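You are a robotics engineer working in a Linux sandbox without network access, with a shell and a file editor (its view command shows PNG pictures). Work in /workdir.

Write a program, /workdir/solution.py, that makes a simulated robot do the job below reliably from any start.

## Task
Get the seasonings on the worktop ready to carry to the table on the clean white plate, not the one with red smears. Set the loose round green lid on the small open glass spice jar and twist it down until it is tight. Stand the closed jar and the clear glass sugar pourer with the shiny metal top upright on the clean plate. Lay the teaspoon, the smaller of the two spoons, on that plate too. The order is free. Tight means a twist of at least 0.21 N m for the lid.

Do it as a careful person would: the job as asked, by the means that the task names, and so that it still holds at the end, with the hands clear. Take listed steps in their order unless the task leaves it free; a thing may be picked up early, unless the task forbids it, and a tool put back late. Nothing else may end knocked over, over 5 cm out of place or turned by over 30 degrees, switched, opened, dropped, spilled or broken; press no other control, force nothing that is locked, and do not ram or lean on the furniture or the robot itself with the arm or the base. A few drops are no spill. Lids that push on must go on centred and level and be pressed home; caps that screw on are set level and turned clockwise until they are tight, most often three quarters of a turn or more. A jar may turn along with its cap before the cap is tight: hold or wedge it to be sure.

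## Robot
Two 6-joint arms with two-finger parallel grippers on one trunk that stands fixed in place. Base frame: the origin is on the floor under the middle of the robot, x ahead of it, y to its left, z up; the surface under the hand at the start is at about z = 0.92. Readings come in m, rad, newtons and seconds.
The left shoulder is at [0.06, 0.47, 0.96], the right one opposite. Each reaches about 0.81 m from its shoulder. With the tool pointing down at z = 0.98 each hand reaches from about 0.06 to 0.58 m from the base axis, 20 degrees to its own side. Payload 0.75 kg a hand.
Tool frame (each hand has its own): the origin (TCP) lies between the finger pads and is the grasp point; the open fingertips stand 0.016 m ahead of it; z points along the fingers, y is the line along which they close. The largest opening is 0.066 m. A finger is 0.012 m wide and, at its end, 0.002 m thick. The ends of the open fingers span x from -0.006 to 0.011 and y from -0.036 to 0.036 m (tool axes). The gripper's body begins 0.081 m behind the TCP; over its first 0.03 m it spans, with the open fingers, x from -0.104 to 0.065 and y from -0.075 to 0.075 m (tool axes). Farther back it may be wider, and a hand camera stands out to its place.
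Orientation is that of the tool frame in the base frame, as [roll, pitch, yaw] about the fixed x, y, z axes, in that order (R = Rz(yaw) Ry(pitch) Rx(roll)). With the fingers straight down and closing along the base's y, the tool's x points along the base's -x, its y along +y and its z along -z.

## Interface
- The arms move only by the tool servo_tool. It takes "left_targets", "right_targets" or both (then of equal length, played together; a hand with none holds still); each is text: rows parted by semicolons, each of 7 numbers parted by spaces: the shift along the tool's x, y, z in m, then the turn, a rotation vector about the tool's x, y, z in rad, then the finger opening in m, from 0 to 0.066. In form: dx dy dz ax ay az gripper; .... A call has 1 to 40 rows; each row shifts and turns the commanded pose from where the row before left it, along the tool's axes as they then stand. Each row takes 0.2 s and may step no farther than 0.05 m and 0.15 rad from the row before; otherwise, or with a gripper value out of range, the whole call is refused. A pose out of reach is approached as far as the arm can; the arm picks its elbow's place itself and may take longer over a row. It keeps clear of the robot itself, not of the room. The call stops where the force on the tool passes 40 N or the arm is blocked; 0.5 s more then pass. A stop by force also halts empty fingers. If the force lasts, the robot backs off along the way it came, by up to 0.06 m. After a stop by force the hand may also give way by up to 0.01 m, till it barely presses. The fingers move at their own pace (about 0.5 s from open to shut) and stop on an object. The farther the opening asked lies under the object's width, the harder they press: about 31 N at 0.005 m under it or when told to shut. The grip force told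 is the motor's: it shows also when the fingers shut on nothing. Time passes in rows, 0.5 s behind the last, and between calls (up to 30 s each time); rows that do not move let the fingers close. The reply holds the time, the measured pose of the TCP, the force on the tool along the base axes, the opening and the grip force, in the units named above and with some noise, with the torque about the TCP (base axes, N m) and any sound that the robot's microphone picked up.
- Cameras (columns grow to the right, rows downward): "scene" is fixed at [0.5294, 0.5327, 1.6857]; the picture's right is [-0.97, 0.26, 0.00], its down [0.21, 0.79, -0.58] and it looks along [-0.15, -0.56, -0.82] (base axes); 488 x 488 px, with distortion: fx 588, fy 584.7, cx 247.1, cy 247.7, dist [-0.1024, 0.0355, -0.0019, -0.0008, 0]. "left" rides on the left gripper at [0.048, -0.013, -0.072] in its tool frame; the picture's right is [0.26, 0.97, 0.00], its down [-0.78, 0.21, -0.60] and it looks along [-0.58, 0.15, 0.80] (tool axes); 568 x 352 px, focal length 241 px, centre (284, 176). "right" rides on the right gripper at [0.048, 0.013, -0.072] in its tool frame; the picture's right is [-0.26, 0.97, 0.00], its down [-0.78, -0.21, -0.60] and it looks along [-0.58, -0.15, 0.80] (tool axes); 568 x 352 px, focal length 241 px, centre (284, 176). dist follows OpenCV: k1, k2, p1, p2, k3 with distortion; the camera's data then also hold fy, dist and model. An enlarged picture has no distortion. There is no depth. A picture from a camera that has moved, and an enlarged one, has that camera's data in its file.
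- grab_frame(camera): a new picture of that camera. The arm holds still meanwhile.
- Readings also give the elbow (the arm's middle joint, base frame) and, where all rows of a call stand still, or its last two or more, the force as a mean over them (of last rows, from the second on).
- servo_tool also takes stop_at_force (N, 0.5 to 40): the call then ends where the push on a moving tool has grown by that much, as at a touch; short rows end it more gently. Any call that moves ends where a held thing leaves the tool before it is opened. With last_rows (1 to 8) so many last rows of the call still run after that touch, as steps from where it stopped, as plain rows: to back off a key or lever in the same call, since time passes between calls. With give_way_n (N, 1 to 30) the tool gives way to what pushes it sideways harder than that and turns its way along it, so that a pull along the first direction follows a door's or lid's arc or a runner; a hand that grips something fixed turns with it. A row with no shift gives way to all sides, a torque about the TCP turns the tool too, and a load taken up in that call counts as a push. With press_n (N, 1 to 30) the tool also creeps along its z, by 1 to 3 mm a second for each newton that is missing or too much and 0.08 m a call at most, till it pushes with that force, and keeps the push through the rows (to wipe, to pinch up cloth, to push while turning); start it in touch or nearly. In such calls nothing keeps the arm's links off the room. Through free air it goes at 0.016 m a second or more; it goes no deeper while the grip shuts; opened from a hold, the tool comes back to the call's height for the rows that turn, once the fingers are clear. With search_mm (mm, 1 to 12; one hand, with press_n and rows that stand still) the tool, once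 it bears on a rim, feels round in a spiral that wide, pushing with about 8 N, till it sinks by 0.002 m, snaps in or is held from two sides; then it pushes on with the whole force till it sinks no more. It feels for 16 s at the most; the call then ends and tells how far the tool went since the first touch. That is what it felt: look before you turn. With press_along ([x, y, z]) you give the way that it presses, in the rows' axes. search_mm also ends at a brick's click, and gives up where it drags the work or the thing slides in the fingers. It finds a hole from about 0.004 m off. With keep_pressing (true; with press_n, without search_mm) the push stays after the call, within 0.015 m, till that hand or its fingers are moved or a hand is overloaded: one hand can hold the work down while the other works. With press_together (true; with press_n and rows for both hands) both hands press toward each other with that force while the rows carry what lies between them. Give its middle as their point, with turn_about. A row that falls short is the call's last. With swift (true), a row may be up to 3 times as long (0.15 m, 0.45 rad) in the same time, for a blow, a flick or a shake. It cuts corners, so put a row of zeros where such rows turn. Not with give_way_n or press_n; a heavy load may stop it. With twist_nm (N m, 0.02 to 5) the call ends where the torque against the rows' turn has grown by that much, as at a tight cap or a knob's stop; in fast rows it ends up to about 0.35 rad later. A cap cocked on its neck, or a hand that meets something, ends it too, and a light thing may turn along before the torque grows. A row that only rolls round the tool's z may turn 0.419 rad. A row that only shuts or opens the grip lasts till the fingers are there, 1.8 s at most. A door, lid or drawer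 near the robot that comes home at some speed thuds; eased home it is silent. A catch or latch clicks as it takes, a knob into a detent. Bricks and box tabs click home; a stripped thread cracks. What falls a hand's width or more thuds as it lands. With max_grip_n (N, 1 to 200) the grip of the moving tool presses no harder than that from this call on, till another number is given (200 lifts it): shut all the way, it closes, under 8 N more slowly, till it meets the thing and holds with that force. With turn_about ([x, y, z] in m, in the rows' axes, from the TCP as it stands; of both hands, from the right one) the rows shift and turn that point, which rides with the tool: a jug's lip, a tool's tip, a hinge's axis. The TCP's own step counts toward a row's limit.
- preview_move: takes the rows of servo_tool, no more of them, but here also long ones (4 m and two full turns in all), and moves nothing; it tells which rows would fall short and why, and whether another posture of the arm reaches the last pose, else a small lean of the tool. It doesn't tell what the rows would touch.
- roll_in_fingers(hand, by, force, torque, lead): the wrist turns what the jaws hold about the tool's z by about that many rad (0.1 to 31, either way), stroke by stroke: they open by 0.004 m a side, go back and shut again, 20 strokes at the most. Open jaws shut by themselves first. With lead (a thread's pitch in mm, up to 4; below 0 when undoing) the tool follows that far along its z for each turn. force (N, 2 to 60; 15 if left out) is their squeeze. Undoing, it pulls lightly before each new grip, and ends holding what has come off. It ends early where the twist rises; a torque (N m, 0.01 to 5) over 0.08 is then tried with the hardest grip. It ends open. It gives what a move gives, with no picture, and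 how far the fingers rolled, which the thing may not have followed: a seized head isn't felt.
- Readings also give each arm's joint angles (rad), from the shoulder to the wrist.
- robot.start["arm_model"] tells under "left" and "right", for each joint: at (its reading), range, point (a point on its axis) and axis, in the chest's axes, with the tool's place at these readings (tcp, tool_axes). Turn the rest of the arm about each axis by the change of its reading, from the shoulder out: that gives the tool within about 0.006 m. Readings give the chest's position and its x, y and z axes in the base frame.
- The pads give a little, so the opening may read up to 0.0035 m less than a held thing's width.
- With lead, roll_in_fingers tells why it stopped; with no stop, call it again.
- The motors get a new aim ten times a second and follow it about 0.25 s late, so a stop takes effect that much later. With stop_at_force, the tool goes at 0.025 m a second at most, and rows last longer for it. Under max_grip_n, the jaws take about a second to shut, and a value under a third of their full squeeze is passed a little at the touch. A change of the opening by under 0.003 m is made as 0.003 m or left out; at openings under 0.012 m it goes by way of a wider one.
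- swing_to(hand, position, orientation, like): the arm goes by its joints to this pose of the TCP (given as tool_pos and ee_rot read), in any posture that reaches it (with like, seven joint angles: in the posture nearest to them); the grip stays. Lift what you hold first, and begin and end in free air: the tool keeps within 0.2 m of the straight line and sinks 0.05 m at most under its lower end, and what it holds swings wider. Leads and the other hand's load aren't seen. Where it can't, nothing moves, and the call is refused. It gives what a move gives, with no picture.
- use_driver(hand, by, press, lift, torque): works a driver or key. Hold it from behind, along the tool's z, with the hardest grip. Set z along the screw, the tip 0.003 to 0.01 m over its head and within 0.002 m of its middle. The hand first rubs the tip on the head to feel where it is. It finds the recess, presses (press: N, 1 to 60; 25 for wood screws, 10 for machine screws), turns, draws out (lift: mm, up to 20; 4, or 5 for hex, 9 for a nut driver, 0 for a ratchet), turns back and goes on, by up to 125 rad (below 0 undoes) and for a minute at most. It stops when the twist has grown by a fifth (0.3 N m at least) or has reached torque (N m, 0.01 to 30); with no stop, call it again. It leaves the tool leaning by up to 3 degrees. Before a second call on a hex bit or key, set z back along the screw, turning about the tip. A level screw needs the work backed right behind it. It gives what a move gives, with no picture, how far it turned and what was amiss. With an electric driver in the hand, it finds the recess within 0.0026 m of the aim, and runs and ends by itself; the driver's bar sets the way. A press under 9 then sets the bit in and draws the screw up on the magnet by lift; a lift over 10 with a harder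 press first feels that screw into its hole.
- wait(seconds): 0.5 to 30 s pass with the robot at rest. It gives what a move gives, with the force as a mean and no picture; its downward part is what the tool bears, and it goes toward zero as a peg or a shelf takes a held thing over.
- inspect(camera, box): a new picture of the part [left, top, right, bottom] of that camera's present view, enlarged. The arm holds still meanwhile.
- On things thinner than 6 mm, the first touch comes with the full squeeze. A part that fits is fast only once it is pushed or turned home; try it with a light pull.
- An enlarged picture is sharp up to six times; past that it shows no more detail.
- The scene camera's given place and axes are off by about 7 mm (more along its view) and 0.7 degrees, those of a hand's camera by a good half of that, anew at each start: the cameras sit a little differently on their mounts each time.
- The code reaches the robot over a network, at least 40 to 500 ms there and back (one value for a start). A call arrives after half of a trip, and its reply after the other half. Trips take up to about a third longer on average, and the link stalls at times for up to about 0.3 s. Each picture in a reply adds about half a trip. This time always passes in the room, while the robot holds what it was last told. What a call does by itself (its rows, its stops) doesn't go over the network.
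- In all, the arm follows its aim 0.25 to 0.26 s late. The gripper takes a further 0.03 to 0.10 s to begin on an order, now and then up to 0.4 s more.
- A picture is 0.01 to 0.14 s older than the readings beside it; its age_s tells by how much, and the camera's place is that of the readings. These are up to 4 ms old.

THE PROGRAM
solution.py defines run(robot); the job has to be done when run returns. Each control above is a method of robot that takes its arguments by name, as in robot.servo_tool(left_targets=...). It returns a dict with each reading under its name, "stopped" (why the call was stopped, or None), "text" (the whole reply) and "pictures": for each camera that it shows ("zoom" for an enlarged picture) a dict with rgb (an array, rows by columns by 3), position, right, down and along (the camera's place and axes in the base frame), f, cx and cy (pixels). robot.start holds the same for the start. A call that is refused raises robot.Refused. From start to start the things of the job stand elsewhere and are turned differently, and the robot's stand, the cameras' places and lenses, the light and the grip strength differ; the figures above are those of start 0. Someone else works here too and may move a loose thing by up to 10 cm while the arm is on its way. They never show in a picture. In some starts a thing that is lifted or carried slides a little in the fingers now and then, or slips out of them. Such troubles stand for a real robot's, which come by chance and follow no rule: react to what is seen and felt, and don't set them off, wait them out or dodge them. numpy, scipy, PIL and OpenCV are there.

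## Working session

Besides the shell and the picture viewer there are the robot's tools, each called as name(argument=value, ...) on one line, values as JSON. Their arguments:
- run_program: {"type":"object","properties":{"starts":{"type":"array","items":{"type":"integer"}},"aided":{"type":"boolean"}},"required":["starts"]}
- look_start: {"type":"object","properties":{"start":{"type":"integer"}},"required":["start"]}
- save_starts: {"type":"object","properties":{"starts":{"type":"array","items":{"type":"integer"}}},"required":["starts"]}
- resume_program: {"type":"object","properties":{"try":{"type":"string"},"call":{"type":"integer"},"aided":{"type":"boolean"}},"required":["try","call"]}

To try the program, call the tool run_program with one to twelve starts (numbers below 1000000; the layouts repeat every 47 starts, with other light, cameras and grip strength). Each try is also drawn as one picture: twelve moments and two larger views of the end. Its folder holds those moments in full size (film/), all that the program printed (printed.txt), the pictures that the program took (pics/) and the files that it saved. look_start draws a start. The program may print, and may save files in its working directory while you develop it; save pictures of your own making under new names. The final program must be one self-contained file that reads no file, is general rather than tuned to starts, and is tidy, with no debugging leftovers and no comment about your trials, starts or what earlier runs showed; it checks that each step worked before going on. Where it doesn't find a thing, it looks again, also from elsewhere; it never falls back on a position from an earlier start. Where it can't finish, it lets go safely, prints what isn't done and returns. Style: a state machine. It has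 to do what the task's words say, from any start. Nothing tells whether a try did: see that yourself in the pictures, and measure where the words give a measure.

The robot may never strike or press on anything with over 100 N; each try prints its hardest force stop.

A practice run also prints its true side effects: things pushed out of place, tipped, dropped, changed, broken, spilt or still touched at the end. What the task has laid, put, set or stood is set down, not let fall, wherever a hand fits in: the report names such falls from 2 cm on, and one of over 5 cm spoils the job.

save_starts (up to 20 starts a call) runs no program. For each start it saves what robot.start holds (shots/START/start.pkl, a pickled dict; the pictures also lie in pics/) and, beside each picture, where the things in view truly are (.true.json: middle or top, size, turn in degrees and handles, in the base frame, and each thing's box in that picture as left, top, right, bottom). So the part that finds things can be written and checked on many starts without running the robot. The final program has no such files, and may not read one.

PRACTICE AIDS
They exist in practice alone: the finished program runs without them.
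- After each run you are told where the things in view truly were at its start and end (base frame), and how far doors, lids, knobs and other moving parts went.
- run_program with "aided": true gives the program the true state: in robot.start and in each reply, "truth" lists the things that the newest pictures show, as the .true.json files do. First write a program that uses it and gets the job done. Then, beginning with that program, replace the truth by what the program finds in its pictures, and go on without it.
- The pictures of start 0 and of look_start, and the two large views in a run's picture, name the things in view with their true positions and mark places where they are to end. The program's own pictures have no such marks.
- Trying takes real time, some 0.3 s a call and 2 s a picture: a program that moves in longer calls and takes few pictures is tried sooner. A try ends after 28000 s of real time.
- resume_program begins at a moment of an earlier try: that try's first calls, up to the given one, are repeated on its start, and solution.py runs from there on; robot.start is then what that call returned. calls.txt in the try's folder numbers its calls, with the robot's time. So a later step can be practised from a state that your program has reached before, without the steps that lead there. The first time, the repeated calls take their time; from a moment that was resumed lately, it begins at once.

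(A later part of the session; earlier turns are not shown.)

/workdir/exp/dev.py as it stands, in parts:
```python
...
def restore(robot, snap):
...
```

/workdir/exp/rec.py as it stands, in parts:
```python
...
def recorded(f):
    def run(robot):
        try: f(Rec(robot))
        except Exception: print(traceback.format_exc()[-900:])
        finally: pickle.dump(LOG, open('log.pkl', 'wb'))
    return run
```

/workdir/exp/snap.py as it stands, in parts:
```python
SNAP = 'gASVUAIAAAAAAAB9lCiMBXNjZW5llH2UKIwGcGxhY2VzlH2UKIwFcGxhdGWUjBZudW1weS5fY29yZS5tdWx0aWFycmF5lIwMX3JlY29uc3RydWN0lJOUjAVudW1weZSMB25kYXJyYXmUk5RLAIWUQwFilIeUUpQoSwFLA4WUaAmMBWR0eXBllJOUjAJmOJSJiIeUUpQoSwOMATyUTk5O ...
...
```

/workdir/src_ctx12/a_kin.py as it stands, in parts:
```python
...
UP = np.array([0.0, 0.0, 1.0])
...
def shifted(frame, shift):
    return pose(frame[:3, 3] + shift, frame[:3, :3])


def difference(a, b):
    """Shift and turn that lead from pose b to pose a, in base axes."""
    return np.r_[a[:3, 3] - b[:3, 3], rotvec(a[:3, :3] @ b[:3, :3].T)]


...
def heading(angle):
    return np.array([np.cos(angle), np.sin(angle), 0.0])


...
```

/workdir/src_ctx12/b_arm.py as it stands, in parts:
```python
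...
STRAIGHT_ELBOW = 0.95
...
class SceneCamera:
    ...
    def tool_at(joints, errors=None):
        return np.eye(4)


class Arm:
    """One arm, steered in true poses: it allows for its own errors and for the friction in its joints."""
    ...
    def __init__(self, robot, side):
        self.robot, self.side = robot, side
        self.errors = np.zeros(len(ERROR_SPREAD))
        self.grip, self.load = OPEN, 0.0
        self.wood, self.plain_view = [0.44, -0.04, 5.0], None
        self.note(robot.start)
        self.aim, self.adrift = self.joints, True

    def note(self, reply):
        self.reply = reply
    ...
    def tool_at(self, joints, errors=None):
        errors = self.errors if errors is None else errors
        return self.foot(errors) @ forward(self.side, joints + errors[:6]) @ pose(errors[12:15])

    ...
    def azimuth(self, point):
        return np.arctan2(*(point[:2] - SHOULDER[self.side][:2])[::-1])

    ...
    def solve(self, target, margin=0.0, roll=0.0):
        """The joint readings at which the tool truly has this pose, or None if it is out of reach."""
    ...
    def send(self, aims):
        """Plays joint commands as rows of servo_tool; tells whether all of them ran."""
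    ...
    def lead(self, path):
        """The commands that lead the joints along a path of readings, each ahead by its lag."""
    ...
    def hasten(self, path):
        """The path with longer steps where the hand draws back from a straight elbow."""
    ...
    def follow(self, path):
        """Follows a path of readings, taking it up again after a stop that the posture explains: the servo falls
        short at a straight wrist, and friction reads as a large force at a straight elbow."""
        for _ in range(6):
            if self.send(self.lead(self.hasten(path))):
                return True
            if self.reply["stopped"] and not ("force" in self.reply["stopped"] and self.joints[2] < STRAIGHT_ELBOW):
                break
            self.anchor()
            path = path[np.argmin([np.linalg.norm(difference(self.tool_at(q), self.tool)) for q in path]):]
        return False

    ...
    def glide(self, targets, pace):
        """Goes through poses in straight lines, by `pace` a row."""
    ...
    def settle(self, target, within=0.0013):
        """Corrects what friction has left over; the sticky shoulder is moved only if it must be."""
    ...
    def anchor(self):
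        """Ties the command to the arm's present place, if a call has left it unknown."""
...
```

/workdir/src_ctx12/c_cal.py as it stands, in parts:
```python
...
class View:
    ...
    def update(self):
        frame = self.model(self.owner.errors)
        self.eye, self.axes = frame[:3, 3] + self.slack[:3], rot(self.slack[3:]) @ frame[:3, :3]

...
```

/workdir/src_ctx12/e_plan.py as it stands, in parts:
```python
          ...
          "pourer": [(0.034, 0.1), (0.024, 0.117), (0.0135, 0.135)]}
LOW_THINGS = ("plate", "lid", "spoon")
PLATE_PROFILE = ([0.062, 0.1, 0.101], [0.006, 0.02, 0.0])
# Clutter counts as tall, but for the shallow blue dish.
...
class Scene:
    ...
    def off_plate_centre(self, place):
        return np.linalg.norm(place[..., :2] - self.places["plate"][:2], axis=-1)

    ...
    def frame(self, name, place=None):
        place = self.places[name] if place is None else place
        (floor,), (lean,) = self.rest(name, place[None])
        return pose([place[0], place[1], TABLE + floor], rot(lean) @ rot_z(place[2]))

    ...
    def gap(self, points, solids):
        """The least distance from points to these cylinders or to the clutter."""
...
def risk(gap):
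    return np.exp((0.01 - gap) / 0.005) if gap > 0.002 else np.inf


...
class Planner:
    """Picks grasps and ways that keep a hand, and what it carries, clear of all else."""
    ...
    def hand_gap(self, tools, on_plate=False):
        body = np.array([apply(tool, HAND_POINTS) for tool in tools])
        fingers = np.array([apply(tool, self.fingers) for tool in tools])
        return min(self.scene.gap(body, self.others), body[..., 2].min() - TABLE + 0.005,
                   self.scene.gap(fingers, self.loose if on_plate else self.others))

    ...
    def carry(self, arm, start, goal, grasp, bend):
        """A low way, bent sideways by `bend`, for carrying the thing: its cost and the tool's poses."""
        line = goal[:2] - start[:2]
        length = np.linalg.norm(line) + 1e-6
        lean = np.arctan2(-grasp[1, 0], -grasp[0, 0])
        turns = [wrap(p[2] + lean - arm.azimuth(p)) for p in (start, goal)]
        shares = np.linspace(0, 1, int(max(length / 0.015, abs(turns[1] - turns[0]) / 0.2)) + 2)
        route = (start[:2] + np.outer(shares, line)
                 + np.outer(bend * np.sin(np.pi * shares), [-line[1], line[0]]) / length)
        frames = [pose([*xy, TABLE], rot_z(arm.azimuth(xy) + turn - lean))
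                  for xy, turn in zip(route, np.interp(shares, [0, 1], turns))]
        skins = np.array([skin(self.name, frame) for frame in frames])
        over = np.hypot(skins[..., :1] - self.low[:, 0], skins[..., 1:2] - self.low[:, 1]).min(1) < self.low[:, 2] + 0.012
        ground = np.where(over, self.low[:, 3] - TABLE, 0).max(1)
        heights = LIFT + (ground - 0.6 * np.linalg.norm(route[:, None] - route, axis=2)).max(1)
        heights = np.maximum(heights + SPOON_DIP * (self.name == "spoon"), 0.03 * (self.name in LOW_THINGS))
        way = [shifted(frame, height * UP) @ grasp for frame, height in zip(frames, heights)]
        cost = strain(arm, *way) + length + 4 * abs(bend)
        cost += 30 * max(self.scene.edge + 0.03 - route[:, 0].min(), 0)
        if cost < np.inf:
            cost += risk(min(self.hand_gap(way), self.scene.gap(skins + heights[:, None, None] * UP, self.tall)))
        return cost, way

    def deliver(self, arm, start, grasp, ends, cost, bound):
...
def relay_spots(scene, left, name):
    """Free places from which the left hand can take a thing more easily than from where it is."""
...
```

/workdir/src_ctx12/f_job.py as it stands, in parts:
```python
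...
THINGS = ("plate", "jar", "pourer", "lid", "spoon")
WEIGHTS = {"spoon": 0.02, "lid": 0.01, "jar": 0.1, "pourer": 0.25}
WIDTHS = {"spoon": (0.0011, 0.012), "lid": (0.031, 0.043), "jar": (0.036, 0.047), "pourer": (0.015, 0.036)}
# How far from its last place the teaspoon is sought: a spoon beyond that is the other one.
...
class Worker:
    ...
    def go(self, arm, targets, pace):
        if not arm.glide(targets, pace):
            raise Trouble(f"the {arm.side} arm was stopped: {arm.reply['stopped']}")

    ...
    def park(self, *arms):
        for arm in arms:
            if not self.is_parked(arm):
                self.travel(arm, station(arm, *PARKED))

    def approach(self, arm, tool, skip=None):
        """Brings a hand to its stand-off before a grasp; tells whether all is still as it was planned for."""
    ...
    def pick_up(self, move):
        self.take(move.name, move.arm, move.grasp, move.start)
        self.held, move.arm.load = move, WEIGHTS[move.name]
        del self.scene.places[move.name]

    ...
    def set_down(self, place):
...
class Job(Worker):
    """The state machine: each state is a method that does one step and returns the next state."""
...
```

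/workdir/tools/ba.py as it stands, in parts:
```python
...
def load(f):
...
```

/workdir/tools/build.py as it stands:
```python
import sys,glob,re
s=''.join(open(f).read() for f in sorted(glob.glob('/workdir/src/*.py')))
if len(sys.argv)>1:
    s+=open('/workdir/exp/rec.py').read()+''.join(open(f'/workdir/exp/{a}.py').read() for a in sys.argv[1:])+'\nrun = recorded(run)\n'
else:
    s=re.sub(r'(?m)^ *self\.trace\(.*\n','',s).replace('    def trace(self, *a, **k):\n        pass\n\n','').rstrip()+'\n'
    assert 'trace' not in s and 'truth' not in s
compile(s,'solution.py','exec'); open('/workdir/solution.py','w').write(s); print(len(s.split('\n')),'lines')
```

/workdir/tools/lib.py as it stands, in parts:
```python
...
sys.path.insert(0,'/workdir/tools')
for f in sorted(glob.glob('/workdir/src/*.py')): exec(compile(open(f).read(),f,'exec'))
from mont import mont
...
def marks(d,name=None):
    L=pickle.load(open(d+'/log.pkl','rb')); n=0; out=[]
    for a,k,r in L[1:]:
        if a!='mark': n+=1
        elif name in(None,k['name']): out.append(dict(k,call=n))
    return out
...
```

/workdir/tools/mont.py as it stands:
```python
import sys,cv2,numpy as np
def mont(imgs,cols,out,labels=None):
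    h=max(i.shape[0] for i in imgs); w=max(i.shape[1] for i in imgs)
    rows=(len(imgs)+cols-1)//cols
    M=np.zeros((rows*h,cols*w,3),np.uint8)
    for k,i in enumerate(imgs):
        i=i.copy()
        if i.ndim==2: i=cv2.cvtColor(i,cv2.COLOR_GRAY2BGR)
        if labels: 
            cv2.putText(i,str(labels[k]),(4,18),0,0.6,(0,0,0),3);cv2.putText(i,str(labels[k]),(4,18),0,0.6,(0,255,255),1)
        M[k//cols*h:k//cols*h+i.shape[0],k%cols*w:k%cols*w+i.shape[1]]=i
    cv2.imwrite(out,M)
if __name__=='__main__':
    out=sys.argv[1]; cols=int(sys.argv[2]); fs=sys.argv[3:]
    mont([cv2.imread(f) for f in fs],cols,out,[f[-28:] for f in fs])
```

```bash
cd /workdir; cmp solution.py final_v3.py && echo "solution.py = final_v3"; cat tools/resume.py; ls exp; python3 - <<'E'
import pickle,numpy as np
np.set_printoptions(suppress=True,precision=4,linewidth=220)
L=pickle.load(open('runs/060_start8036/log.pkl','rb'))
c=0
for n,k,r in L:
    if n not in('mark','start'): c+=1
    if n=='servo_tool' and c in(287,289,291):
        rows=np.array([[float(v) for v in x.split()] for x in k['left_targets'].split(';')])
        print(c); print(rows[:12,:6])
E
```

```text
solution.py = final_v3
"""python3 tools/resume.py RUN STATE_CALL exp... : dev build that restores the job's state of that call (as SNAP / job)"""
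import sys,subprocess,base64
exec(open('/workdir/tools/lib.py').read())
d,call=sys.argv[1],int(sys.argv[2])
M=[m for m in marks(d,'state') if m['call']<=call][-1]
print('state',M['state'],'at call',M['call'])
open('/workdir/exp/snap.py','w').write('SNAP = %r\nSTATE = %r\ndef run(robot):\n    restore(robot, SNAP).work(STATE)\n'%(base64.b64encode(M['snap']).decode(),M['state']))
subprocess.run(['python3','/workdir/tools/build.py','dev','snap']+sys.argv[3:])
common.py
dev.py
e10.py
e11.py
e2.py
e3.py
e4.py
e5.py
e6.py
e7.py
e8.py
e9.py
faults.py
flat.py
kin2.py
lowspoon.py
rec.py
seat.py
snap.py
sv.py
287
[[-0.0025  0.     -0.0002  0.0001 -0.0051  0.0044]
 [-0.0013  0.0001 -0.0002 -0.0001  0.0015 -0.0007]
 [-0.0017  0.0001 -0.0003 -0.0002  0.0018 -0.0009]
 [-0.0232  0.0009 -0.0079 -0.0012 -0.0292 -0.0007]
 [-0.0232  0.0009 -0.008  -0.0012 -0.0292 -0.0007]
 [-0.0033  0.0002 -0.0007 -0.0003  0.0024 -0.0014]
 [ 0.0084 -0.0321 -0.0266  0.0463  0.0039  0.0055]
 [ 0.0018 -0.0094 -0.0078  0.0134  0.0004  0.0017]
 [ 0.0019 -0.0104 -0.0084  0.0149  0.0004  0.0019]
 [ 0.002  -0.0112 -0.0089  0.0163  0.0004  0.0021]
 [ 0.0021 -0.012  -0.0092  0.0176  0.0004  0.0023]
 [ 0.0021 -0.0126 -0.0093  0.0186  0.0004  0.0024]]
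289
[[-0.0166  0.0071  0.0021 -0.0115 -0.0434 -0.0046]
 [-0.0013  0.0001 -0.0002 -0.0001  0.0015 -0.0007]
 [-0.0017  0.0001 -0.0003 -0.0002  0.0018 -0.0009]
 [-0.0023  0.0001 -0.0005 -0.0002  0.0021 -0.0011]
 [-0.0427  0.0016 -0.0153 -0.0022 -0.0521 -0.0017]
 [ 0.0093 -0.0323 -0.0263  0.0465  0.0053  0.0055]
 [ 0.0018 -0.0094 -0.0078  0.0134  0.0004  0.0017]
 [ 0.0019 -0.0104 -0.0084  0.0149  0.0004  0.0019]
 [ 0.002  -0.0112 -0.0089  0.0163  0.0004  0.0021]
 [ 0.0021 -0.012  -0.0092  0.0176  0.0004  0.0023]
 [ 0.0021 -0.0126 -0.0093  0.0186  0.0004  0.0024]
 [ 0.002  -0.0129 -0.0092  0.0193  0.0004  0.0025]]
291
[[-0.0276  0.0066 -0.0013 -0.0071 -0.0493 -0.0039]
 [-0.0132 -0.012  -0.0148  0.0168 -0.0223  0.0028]
 [-0.0123 -0.0118 -0.016   0.0168 -0.0223  0.0024]
 [ 0.0018 -0.0094 -0.0078  0.0134  0.0004  0.0017]
 [ 0.0019 -0.0104 -0.0084  0.0149  0.0004  0.0019]
 [ 0.002  -0.0112 -0.0089  0.0163  0.0004  0.0021]
 [ 0.0021 -0.012  -0.0092  0.0176  0.0004  0.0023]
 [ 0.0021 -0.0126 -0.0093  0.0186  0.0004  0.0024]
 [ 0.002  -0.0129 -0.0092  0.0193  0.0004  0.0025]
 [ 0.002  -0.0131 -0.009   0.0198  0.0003  0.0026]
 [ 0.0018 -0.0131 -0.0086  0.0199  0.0003  0.0026]
 [ 0.0017 -0.0128 -0.008   0.0197  0.0002  0.0026]]
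```

```bash
cd /workdir && cat > exp/retry.py <<'E'

def follow_new(self, path):
    for attempt in range(6):
        if attempt:
            self.anchor()
            gaps = np.array([difference(self.tool_at(q), self.tool) for q in path]) * [1, 1, 0.25, 0.15, 0.15, 0.15]
            path = path[np.linalg.norm(gaps, axis=1).argmin():]
        if self.send(self.lead(self.hasten(path))):
            return True
        if self.reply["stopped"] and not ("force" in self.reply["stopped"] and self.joints[2] < STRAIGHT_ELBOW):
            break
    return False
follow_old = Arm.follow
def run(robot):
    j = restore(robot, SNAP); arm = j.left; sc = j.scene
    move = Planner(sc, 'pourer').move(j.arms, relay_spots(sc, arm, 'pourer'), 10.0)
    tool = sc.frame('pourer', move.start) @ move.grasp
    pl = Planner(sc, 'pourer')
    ways = {b: pl.carry(arm, move.start, move.goal, move.grasp, b) for b in (0, 0.03, -0.03, 0.06, -0.06, 0.1, -0.1)}
    print({b: round(float(w[0]), 2) for b, w in ways.items()})
    j.approach(arm, tool); j.pick_up(move)
    def stops(): return [round(r['left_joint angles'][3], 2) for n, k, r in LOG if n == 'servo_tool' and r.get('stopped')]
    good = [b for b in sorted(ways, key=lambda b: ways[b][0]) if ways[b][0] < 12][:3]
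    for rep in range(2):
      for b in good:
        for name, f in (('old', follow_old), ('new', follow_new)):
            way = [shifted(t, 0.004 * rep * heading(arm.azimuth(tool[:3, 3]))) for t in ways[b][1][:9]]
            low = shifted(tool, 0.004 * rep * heading(arm.azimuth(tool[:3, 3])))
            n0 = len(stops()); Arm.follow = f
            ok = arm.glide(way, 0.012); s = stops()[n0:]
            Arm.follow = follow_old; arm.anchor()
            here = np.argmin([np.linalg.norm(t[:3, 3] - arm.tool[:3, 3]) for t in way])
            back = arm.glide(way[here::-1], 0.012); arm.glide([shifted(low, 0.008 * UP)], 0.006); arm.settle(shifted(low, 0.008 * UP), 0.002); arm.glide([low], 0.003)
            print(rep, b, name, ok, s, 'back', back, 'elbow', round(arm.joints[2], 3), 'width', round(arm.width, 4))
    j.set_down(move.start); j.park(arm)
run = recorded(run) if False else run
E
python3 tools/resume.py runs/060_start8036 275 retry
```

```text
1826 lines
state stand_pourer at call 275
```

resume_program(try="060_start8036", call=275, aided=true)

```text
start 8036: the program ran to its end; ended at 573 s after 120 calls; force stops 16, the hardest at 40 N; side effects: none; picture: runs/063_start8036/film.png
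truly, at the start (base frame, m): teaspoon middle [0.317, -0.032, 0.927], turned -8.0 degrees; side plate middle [0.371, 0.137, 0.93], turned -4.0 degrees; spice jar middle [0.451, -0.09, 0.97], turned -66.0 degrees; sugar pourer middle [0.644, -0.014, 0.987], turned 71.0 degrees; lid middle [0.43, -0.25, 0.929], turned -90.0 degrees; coffee tin lid middle [0.605, -0.145, 0.988], turned -90.0 degrees; dishwasher tablet middle [0.547, -0.242, 0.931], turned -86.0 degrees; ground coffee tin middle [0.605, -0.145, 0.955], turned -90.0 degrees; dishwasher tablet middle [0.546, -0.283, 0.931], turned -96.0 degrees; tumbler middle [0.555, 0.295, 0.966], turned -90.0 degrees; mug middle [0.598, 0.175, 0.967], turned 155.0 degrees; tablet dish middle [0.565, -0.28, 0.934], turned -90.0 degrees; dishwasher tablet middle [0.585, -0.26, 0.931], turned -82.0 degrees; dishwasher tablet middle [0.582, -0.312, 0.931], turned -102.0 degrees
truly, at the end (base frame, m): teaspoon middle [0.326, 0.135, 0.937], turned 90.0 degrees; side plate middle [0.371, 0.137, 0.93], turned -4.0 degrees; spice jar middle [0.38, 0.171, 0.976], turned -50.0 degrees; sugar pourer middle [0.649, -0.018, 0.987], turned 76.0 degrees; lid middle [0.38, 0.171, 1.021], turned -23.0 degrees; spoon middle [0.35, 0.55, 0.929], turned -90.0 degrees
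truly, parts that move: kitchen scale tare button slides from 0 (shut) to 2 (open) mm: -0 at the start, -0 to -0 on the way, -0 at the end; kettle lid turns from 0 (shut) to 82 (open) degrees: -0 at the start, -0 to -0 on the way, -0 at the end; kettle switch turns from 0 (shut) to 14 (open) degrees: 0 at the start, 0 to 0 on the way, 0 at the end; top drawer slides from 0 (shut) to 585 (open) mm: 0 at the start, 0 to 0 on the way, 0 at the end; left hot plate heat dial turns from 210 (shut) to 0 (open) degrees: 210 at the start, 210 to 210 on the way, 210 at the end; second drawer slides from 0 (shut) to 585 (open) mm: 0 at the start, 0 to 0 on the way, 0 at the end; store cupboard drawer slides from 0 (shut) to 585 (open) mm: 0 at the start, 0 to 0 on the way, 0 at the end
{0: 2.03, 0.03: 2.15, -0.03: 2.15, 0.06: inf, -0.06: 2.27, 0.1: inf, -0.1: 2.43}
0 0 old True [0.81, 0.89, 0.95] back True elbow 0.75 width 0.0245
0 0 new True [0.83] back True elbow 0.758 width 0.0245
0 0.03 old True [0.79, 0.87, 0.92] back True elbow 0.761 width 0.0245
0 0.03 new True [] back True elbow 0.77 width 0.0245
0 -0.03 old True [] back True elbow 0.768 width 0.0245
0 -0.03 new True [] back True elbow 0.764 width 0.0242
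1 0 old True [] back True elbow 0.716 width 0.0242
1 0 new True [] back True elbow 0.712 width 0.0242
1 0.03 old True [0.77, 0.86] back True elbow 0.703 width 0.0242
1 0.03 new True [0.7, 0.79, 0.84, 0.87] back True elbow 0.719 width 0.0242
1 -0.03 old True [] back True elbow 0.709 width 0.0242
1 -0.03 new True [] back True elbow 0.702 width 0.0242
```

```bash
cd /workdir && cp final_v3.py solution.py
```

```text
(no output)
```

```bash
cd /workdir && python3 - <<'E'
def rep(f,a,b,n=1):
    s=open(f).read(); assert s.count(a)==n,(f,a,s.count(a)); open(f,'w').write(s.replace(a,b))
rep('src/b_arm.py','''        self.aim, self.adrift = self.joints, True

    def note(''','''        self.aim, self.adrift, self.last_stop = self.joints, True, None

    def note(''')
rep('src/b_arm.py','''                self.aim, self.adrift = self.joints, True
                return False''','''                self.aim, self.adrift, self.last_stop = self.joints, True, self.reply["stopped"] or "out of reach"
                return False''')
rep('src/b_arm.py','''            path = path[np.argmin([np.linalg.norm(difference(self.tool_at(q), self.tool)) for q in path]):]
''','''            # A stopped hand sags, so its height says little about how far it has come.
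            gaps = np.array([difference(self.tool_at(q), self.tool) for q in path]) * [1, 1, 0.25, 0.15, 0.15, 0.15]
            path = path[np.linalg.norm(gaps, axis=1).argmin():]
''')
rep('src/f_job.py',"{arm.reply['stopped']}","{arm.last_stop}",2)
rep('src/e_plan.py','''            cost += risk(min(self.hand_gap(way), self.scene.gap(skins + heights[:, None, None] * UP, self.tall)))
''','''            cost += risk(min(self.hand_gap(way), self.scene.gap(skins + heights[:, None, None] * UP, self.tall)))
            cost += 0.2 * sum(arm.solve(tool)[2] < STRAIGHT_ELBOW for tool in way)
''')
E
diff -r src src_ctx12; sed -n 1,60p tools/dry.py; sed -n 1,40p tools/mc.py; nproc
```

```text
diff -r src/b_arm.py src_ctx12/b_arm.py
48c48
<         self.aim, self.adrift, self.last_stop = self.joints, True, None
---
>         self.aim, self.adrift = self.joints, True
120c120
<                 self.aim, self.adrift, self.last_stop = self.joints, True, self.reply["stopped"] or "out of reach"
---
>                 self.aim, self.adrift = self.joints, True
152,154c152
<             # A stopped hand sags, so its height says little about how far it has come.
<             gaps = np.array([difference(self.tool_at(q), self.tool) for q in path]) * [1, 1, 0.25, 0.15, 0.15, 0.15]
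<             path = path[np.linalg.norm(gaps, axis=1).argmin():]
---
>             path = path[np.argmin([np.linalg.norm(difference(self.tool_at(q), self.tool)) for q in path]):]
diff -r src/e_plan.py src_ctx12/e_plan.py
266d265
<             cost += 0.2 * sum(arm.solve(tool)[2] < STRAIGHT_ELBOW for tool in way)
diff -r src/f_job.py src_ctx12/f_job.py
124c124
<             raise Trouble(f"the {arm.side} arm was stopped: {arm.last_stop}")
---
>             raise Trouble(f"the {arm.side} arm was stopped: {arm.reply['stopped']}")
136c136
<             raise Trouble(f"the {arm.side} arm was stopped: {arm.last_stop}")
---
>             raise Trouble(f"the {arm.side} arm was stopped: {arm.reply['stopped']}")
"""planner dry run on the true layouts"""
exec(open('/workdir/tools/lib.py').read())
import json
def true_scene(s):
    T=start_truth(f'start{s}'); sc=Scene(); sc.places={k:T[k] for k in ("plate","lid","jar","pourer","spoon")}
    off=T['lid'][:2]-[0.43,-0.25]; sc.edge=0.25+off[0]; P=SEARCH.points()[...,:2]-off; tk=np.zeros(SEARCH.shape,bool)
    for x,y,r in [(.605,-.145,.048),(.598,.175,.042),(.55,.198,.015),(.555,.295,.02),(.79,-.07,.1)]: tk|=np.hypot(P[...,0]-x,P[...,1]-y)<r
    lo=(abs(P[...,0]-.565)<.047)&(abs(P[...,1]+.28)<.07); tk|=(P[...,0]>.67)&(P[...,1]>.03); tk|=(P[...,0]>.64)&(P[...,1]<-.3)
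    sc.crowding=np.dstack([np.maximum(0.2-SEARCH.step*(ndimage.distance_transform_edt(~t)-1),0) for t in(tk,lo)]).astype(np.float32)
    return sc
class Dry(Job):
    def __init__(s,n):
        Job.__init__(s,NS(Refused=Trouble,start=pickle.load(open('/workdir/shots/0/start.pkl','rb')))); s.scene=true_scene(n); s.out=[]
    def transfer(s,name,goals,bound=TOO_COSTLY):
        t0=time.time(); m=Planner(s.scene,name).move(s.arms,goals,bound)
        if m.arm is None: s.out.append('%s:X(%.0fs)'%(name,time.time()-t0)); return False
        g=m.goal-(s.scene.places['plate'] if s.scene.off_plate_centre(m.goal)<.06 else 0)
        s.out.append('%s:%s %.1f p%.1f (%.3f %.3f) %.0fs'%(name[:3],m.arm.side[0],m.cost,np.arccos(-m.grasp[2,2]),g[0],g[1],time.time()-t0)+' L%d'%len(s.legs(m))); s.scene.places[name]=m.goal; return True
    def steady_jar(s):
        pl=Planner(s.scene,'lid'); T=steady_cost(s.scene,s.left,s.scene.places['jar'])[1]; pl.others=np.r_[pl.others,np.insert(apply(T,HAND_POINTS),2,0.005,1)]; pk=pl.picks([s.right],[(CAP_HOLD,0.0)])
        s.out.append('cap %.1f %s'%(work_cost(s.scene,s.left,s.right,s.scene.places['jar']),'%.1f'%pk[0][0] if pk else 'NOLID')); s.tight=s.scene.capped=True; del s.scene.places['lid']; return 'choose'
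    def check(s): s.out.append('OK'); return 'finish'
    def let_go(s): pass
    def recover(s): return 'finish'
if __name__=='__main__':
    for n in map(int,sys.argv[1:]):
        j=Dry(n); j.work('choose'); print(n,' | '.join(j.out),flush=True)
"""planner Monte Carlo: one thing displaced 5-10 cm just before it is first taken"""
src=open('/workdir/tools/dry.py').read().split("if __name__")[0]; exec(src)
class MC(Dry):
    def setup(s,rng,who):
        s.rng,s.who=rng,who
    def nudge(s,name):
        if s.who!=name: return False
        s.who=None; sc=s.scene
        for _ in range(300):
            p=sc.places[name]+s.rng.uniform(.05,.1)*heading(s.rng.uniform(0,7))+(name=='spoon')*s.rng.uniform(-.5,.5)*UP
            cyl=cylinders(name,pose([p[0],p[1],TABLE],rot_z(p[2])))
            g=min(sc.gap(np.array([x,y,TABLE]),sc.solids([name]))-r for x,y,r,_ in cyl)
            if g>.008 and (cyl[:,0]-.6*cyl[:,2]).min()>sc.edge: break
        else: return False
        s.out.append('NUDGE %s->(%.3f %.3f)'%(name,p[0],p[1])); sc.shift(name,p); return True
    def transfer(s,name,goals,bound=TOO_COSTLY):
        if s.nudge(name) or s.nudge('plate'): return True
        return Dry.transfer(s,name,goals,bound)
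    def steady_jar(s):
        if s.nudge('jar') or s.nudge('lid'): return 'choose'
        return Dry.steady_jar(s)
a,b=map(int,sys.argv[1:3])
for seed in range(a,b):
    rng=np.random.default_rng(seed); n=seed%47; j=MC(n); j.setup(rng,sys.argv[3] if len(sys.argv)>3 else THINGS[(seed//47+seed)%5])
    import io
    with contextlib.redirect_stdout(io.StringIO()) as f: j.work('choose')
    print(seed,n,'FAIL' if j.out[-1:]!=['OK'] or 'NOLID' in ' '.join(j.out) else 'ok',' | '.join(j.out),f.getvalue().replace('\n',' '),flush=True)
2
```

```bash
cd /workdir && head -12 tools/lib.py | cut -c1-200; export OMP_NUM_THREADS=1; rm -rf /tmp/old && mkdir -p /tmp/old && sed 's#/workdir/src/#/workdir/src_ctx12/#g' tools/lib.py > /tmp/old/lib.py && sed 's#/workdir/tools/lib.py#/tmp/old/lib.py#' tools/dry.py > /tmp/old/dry.py; (timeout 560 python3 /tmp/old/dry.py $(seq 0 46) > /tmp/old/dry.txt 2>&1 &) ; timeout 560 python3 tools/dry.py $(seq 0 46) > /tmp/dry_new.txt 2>&1; sleep 8; grep -c OK /tmp/old/dry.txt /tmp/dry_new.txt
```

```text
import sys,glob,pickle,time,os
sys.path.insert(0,'/workdir/tools')
for f in sorted(glob.glob('/workdir/src/*.py')): exec(compile(open(f).read(),f,'exec'))
from mont import mont
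from types import SimpleNamespace as NS
np.set_printoptions(suppress=True,linewidth=220,precision=2)
def bgr(i): return np.ascontiguousarray(i[...,::-1])
def load_log(d):
    """-> start, list of (name, kwargs, reply) with pictures decoded"""
    L=pickle.load(open(d+'/log.pkl','rb'))
    for n,k,r in L:
        for p in (r.get('pictures') or {}).values() if isinstance(r,dict) else ():
/tmp/old/dry.txt:47
/tmp/dry_new.txt:47
```

```bash
cd /workdir && python3 - <<'E'
import re
def load(f): return {l.split()[0]:[re.sub(r' ?\(?\d+s\)?','',p).strip() for p in l.split(' ',1)[1].split('|')] for l in open(f) if l[0].isdigit()}
a,b=load('/tmp/old/dry.txt'),load('/tmp/dry_new.txt')
for k in a:
    A=[p for p in a[k] if ':X' not in p];B=[p for p in b[k] if ':X' not in p]
    if A!=B: print(k); print('   old',' | '.join(p for p in A if p not in B)); print('   new',' | '.join(p for p in B if p not in A))
E
```

```text
1
   old spo:l 4.0 p0.7 (-0.046 0.009) L6
   new spo:l 4.4 p0.7 (-0.046 0.009) L6
2
   old spo:l 1.9 p0.5 (-0.046 -0.009) L6
   new spo:l 2.1 p0.5 (-0.046 -0.009) L6
3
   old pou:l 3.8 p1.2 (0.015 -0.027) L1
   new pou:l 4.0 p1.2 (0.015 -0.027) L1
4
   old spo:r 4.1 p0.7 (-0.047 0.000) L5 | jar:r 3.0 p1.0 (0.010 0.037) L3
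   new spo:r 4.3 p0.7 (-0.047 0.000) L5 | jar:r 3.2 p1.0 (0.010 0.037) L3
5
   old spo:r 3.5 p0.5 (-0.046 -0.009) L5
   new spo:r 3.5 p0.7 (-0.046 -0.009) L4
7
   old spo:l 8.4 p0.7 (-0.046 0.009) L6
   new spo:l 9.5 p0.7 (-0.046 0.009) L7
8
   old spo:r 3.2 p0.5 (0.350 0.025) L1 | jar:l 2.5 p0.9 (0.000 0.039) L3
   new spo:r 3.6 p0.5 (0.350 0.025) L1 | jar:l 2.5 p1.0 (0.000 0.039) L3
12
   old spo:l 0.7 p0.0 (-0.046 -0.009) L7 | jar:l 2.1 p0.9 (0.000 0.039) L3 | pou:r 2.5 p1.4 (0.015 -0.027) L1
   new spo:l 1.0 p0.3 (-0.047 0.000) L6 | jar:l 2.2 p0.9 (0.010 0.037) L3 | pou:r 2.5 p1.2 (0.008 -0.030) L1
13
   old spo:l 0.7 p0.0 (-0.046 -0.009) L6 | pou:r 2.6 p1.1 (0.008 -0.030) L1
   new spo:l 0.7 p0.3 (-0.046 -0.009) L6 | pou:r 2.8 p1.1 (0.008 -0.030) L1
15
   old spo:l 2.0 p0.2 (-0.046 -0.009) L5
   new spo:l 2.2 p0.2 (-0.046 -0.009) L5
22
   old spo:l 2.7 p0.7 (-0.046 0.009) L6
   new spo:l 2.9 p0.7 (-0.046 0.009) L6
23
   old spo:l 4.9 p0.7 (-0.046 -0.009) L5 | jar:l 2.1 p0.9 (-0.010 0.037) L3 | pou:l 2.3 p0.8 (0.022 -0.022) L1
   new spo:r 2.3 p0.0 (0.325 -0.025) L1 | spo:l 0.8 p0.3 (-0.046 -0.009) L6 | jar:l 2.1 p0.9 (0.000 0.039) L3 | pou:l 2.2 p1.0 (0.015 -0.027) L1
24
   old pou:l 3.2 p1.1 (0.015 -0.027) L1
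   new pou:l 3.4 p1.1 (0.015 -0.027) L1
26
   old pou:r 5.7 p1.1 (0.008 -0.030) L1
   new pou:r 6.2 p1.1 (0.008 -0.030) L1
29
   old pou:l 3.3 p1.1 (0.008 -0.030) L1
   new pou:l 3.5 p1.1 (0.008 -0.030) L1
30
   old spo:l 4.2 p0.7 (-0.046 -0.009) L5
   new spo:l 4.6 p0.7 (-0.046 -0.009) L5
33
   old pou:l 4.0 p1.2 (0.015 -0.027) L1
   new pou:l 4.2 p1.2 (0.015 -0.027) L1
34
   old pou:r 3.6 p1.4 (0.015 -0.027) L1
   new pou:r 3.8 p1.4 (0.015 -0.027) L1
40
   old pou:r 4.3 p1.4 (0.015 -0.027) L1
   new pou:r 4.5 p1.4 (0.008 -0.030) L1
41
   old spo:l 2.9 p0.7 (-0.046 -0.009) L5 | pou:l 3.3 p1.1 (0.015 -0.027) L1
   new spo:l 3.1 p0.7 (-0.046 -0.009) L5 | pou:l 3.4 p1.1 (0.008 -0.030) L1
43
   old pou:r 2.7 p1.2 (0.015 -0.027) L1
   new pou:r 2.7 p1.4 (0.015 -0.027) L1
45
   old spo:l 2.5 p0.7 (-0.046 0.009) L7 | pou:r 2.6 p1.4 (0.000 -0.031) L1
   new spo:l 2.7 p0.7 (-0.046 0.009) L7 | pou:r 2.8 p1.4 (0.000 -0.031) L1
46
   old spo:l 1.2 p0.3 (-0.046 -0.009) L6 | jar:l 2.4 p1.0 (0.000 0.039) L3 | pou:l 3.2 p1.4 (0.375 -0.050) L1 | pou:l 1.8 p0.8 (0.015 -0.027) L1
   new spo:l 1.4 p0.5 (-0.047 0.000) L6 | jar:l 2.6 p1.0 (0.010 0.037) L3 | pou:l 3.6 p1.4 (0.375 -0.050) L1 | pou:l 1.9 p0.8 (0.008 -0.030) L1
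```

```bash
cd /workdir && python3 - <<'E'
def rep(f,a,b,n=1):
    s=open(f).read(); assert s.count(a)==n,(f,a,s.count(a)); open(f,'w').write(s.replace(a,b))
rep('src/e_plan.py','''            cost += 0.2 * sum(arm.solve(tool)[2] < STRAIGHT_ELBOW for tool in way)
''','''            cost += WEIGHTS[self.name] * sum(arm.solve(tool)[2] < STRAIGHT_ELBOW for tool in way)
''')
W='WEIGHTS = {"spoon": 0.02, "lid": 0.01, "jar": 0.1, "pourer": 0.25}\n'
rep('src/f_job.py',W,'')
rep('src/e_plan.py','LOW_THINGS = ("plate", "lid", "spoon")\n','LOW_THINGS = ("plate", "lid", "spoon")\n'+W)
rep('src/e_plan.py','''        """A low way, bent sideways by `bend`, for carrying the thing: its cost and the tool's poses."""''','''        """A low way, bent sideways by `bend`, for carrying the thing: its cost and the tool's poses.

        The heavier the thing, the more it costs to linger with a straight elbow."""''')
E
export OMP_NUM_THREADS=1; timeout 500 python3 tools/dry.py $(seq 0 46) > /tmp/dry_new.txt 2>&1 &
cat tools/snapjob.py | head -20
python3 - <<'E'
exec(open('/workdir/tools/lib.py').read())
M=[m for m in marks('runs/060_start8036','state') if m['state']=='stand_pourer'][0]
s=pickle.loads(M['snap']); j=Job(NS(Refused=Trouble,start=pickle.load(open('/workdir/shots/0/start.pkl','rb'))))
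j.scene.__dict__.update(s['scene'])
for a in j.arms: a.errors=s['own'][a.side]['errors']
pl=Planner(j.scene,'pourer'); m=pl.move(j.arms,relay_spots(j.scene,j.left,'pourer'),10.0)
print(m.cost,m.start,m.goal)
for b in (0,.03,-.03,-.06,-.1,-.15):
    c,w=pl.carry(m.arm,m.start,m.goal,m.grasp,b); print(b,round(c,2),[round(m.arm.solve(t)[2],2) for t in w[:7]], np.allclose(w[3],m.way[3]), 'plate dist %.3f'%j.scene.off_plate_centre((np.array(w)@np.linalg.inv(m.grasp))[:,:3,3]).min())
E
wait
python3 - <<'E'
import re
def load(f): return {l.split()[0]:[re.sub(r' \d+\.\d p',' p',re.sub(r' ?\(?\d+s\)?','',p).strip()) for p in l.split(' ',1)[1].split('|')] for l in open(f) if l[0].isdigit()}
a,b=load('/tmp/old/dry.txt'),load('/tmp/dry_new.txt')
print(sum(v[-1]=='OK' for v in b.values()))
for k in a:
    A=[p for p in a[k] if ':X' not in p];B=[p for p in b[k] if ':X' not in p]
    if A!=B: print(k,'old',' | '.join(p for p in A if p not in B),'   NEW',' | '.join(p for p in B if p not in A))
E
```

```text
"""job_at(run, call): the job object as it was at a state mark"""
exec(open('/workdir/tools/lib.py').read())
exec(open('/workdir/exp/rec.py').read()); exec(open('/workdir/exp/dev.py').read())
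Worker.trace=lambda *a,**k: None
def job_at(d,call):
    M=[m for m in marks(d,'state') if m['call']<=call][-1]
    return restore(NS(Refused=Trouble,start=pickle.load(open('/workdir/shots/0/start.pkl','rb'))),base64.b64encode(M['snap']))
def chart_png(sc,f='/tmp/a.png'):
    im=np.zeros(SEARCH.shape+(3,),np.uint8); im[...,2]=255*(sc.crowding[...,0]>.199); im[...,0]=255*(sc.crowding[...,1]>.199)
    im=cv2.resize(im,None,fx=4,fy=4,interpolation=0)
    for x,y,r,t in sc.solids():
        c=SEARCH.cells([x,y])*4; cv2.circle(im,(int(c[1]),int(c[0])),int(r*1000),(0,255,0),1)
    cv2.imwrite(f,im[::-1,::-1])
5.734019346538506 [ 0.65 -0.01 -0.69] [ 0.38 -0.05 -1.02]
0 2.78 [np.float64(0.71), np.float64(0.82), np.float64(0.91), np.float64(0.99), np.float64(1.07), np.float64(1.13), np.float64(1.2)] False plate dist 0.187
0.03 3.15 [np.float64(0.71), np.float64(0.78), np.float64(0.84), np.float64(0.9), np.float64(0.95), np.float64(1.0), np.float64(1.05)] False plate dist 0.187
-0.03 2.65 [np.float64(0.71), np.float64(0.86), np.float64(0.98), np.float64(1.08), np.float64(1.17), np.float64(1.25), np.float64(1.32)] True plate dist 0.173
-0.06 2.77 [np.float64(0.71), np.float64(0.89), np.float64(1.04), np.float64(1.16), np.float64(1.26), np.float64(1.35), np.float64(1.43)] False plate dist 0.152
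-0.1 2.93 [np.float64(0.71), np.float64(0.94), np.float64(1.11), np.float64(1.25), np.float64(1.37), np.float64(1.47), np.float64(1.56)] False plate dist 0.123
-0.15 3.24 [np.float64(0.71), np.float64(0.99), np.float64(1.19), np.float64(1.35), np.float64(1.49), np.float64(1.6), np.float64(1.7)] False plate dist 0.091
47
5 old spo:r p0.5 (-0.046 -0.009) L5    NEW spo:r p0.7 (-0.046 -0.009) L4
8 old jar:l p0.9 (0.000 0.039) L3    NEW jar:l p1.0 (0.000 0.039) L3
40 old pou:r p1.4 (0.015 -0.027) L1    NEW pou:r p1.4 (0.008 -0.030) L1
41 old pou:l p1.1 (0.015 -0.027) L1    NEW pou:l p1.1 (0.008 -0.030) L1
43 old pou:r p1.2 (0.015 -0.027) L1    NEW pou:r p1.4 (0.015 -0.027) L1<stdin>:3: DeprecationWarning: Pickle, copy, and deepcopy support will be removed from itertools in Python 3.14.
```

```bash
cd /workdir && python3 tools/build.py && cp solution.py final_v4.py && rm -rf src_ctx12b && cp -r src src_ctx12b && diff final_v3.py final_v4.py
```

```text
1703 lines
154c154
<         self.aim, self.adrift = self.joints, True
---
>         self.aim, self.adrift, self.last_stop = self.joints, True, None
226c226
<                 self.aim, self.adrift = self.joints, True
---
>                 self.aim, self.adrift, self.last_stop = self.joints, True, self.reply["stopped"] or "out of reach"
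258c258,260
<             path = path[np.argmin([np.linalg.norm(difference(self.tool_at(q), self.tool)) for q in path]):]
---
>             # A stopped hand sags, so its height says little about how far it has come.
>             gaps = np.array([difference(self.tool_at(q), self.tool) for q in path]) * [1, 1, 0.25, 0.15, 0.15, 0.15]
>             path = path[np.linalg.norm(gaps, axis=1).argmin():]
760a763
> WEIGHTS = {"spoon": 0.02, "lid": 0.01, "jar": 0.1, "pourer": 0.25}
1000c1003,1005
<         """A low way, bent sideways by `bend`, for carrying the thing: its cost and the tool's poses."""
---
>         """A low way, bent sideways by `bend`, for carrying the thing: its cost and the tool's poses.
> 
>         The heavier the thing, the more it costs to linger with a straight elbow."""
1019a1025
>             cost += WEIGHTS[self.name] * sum(arm.solve(tool)[2] < STRAIGHT_ELBOW for tool in way)
1159d1164
< WEIGHTS = {"spoon": 0.02, "lid": 0.01, "jar": 0.1, "pourer": 0.25}
1269c1274
<             raise Trouble(f"the {arm.side} arm was stopped: {arm.reply['stopped']}")
---
>             raise Trouble(f"the {arm.side} arm was stopped: {arm.last_stop}")
1281c1286
<             raise Trouble(f"the {arm.side} arm was stopped: {arm.reply['stopped']}")
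---
>             raise Trouble(f"the {arm.side} arm was stopped: {arm.last_stop}")
```

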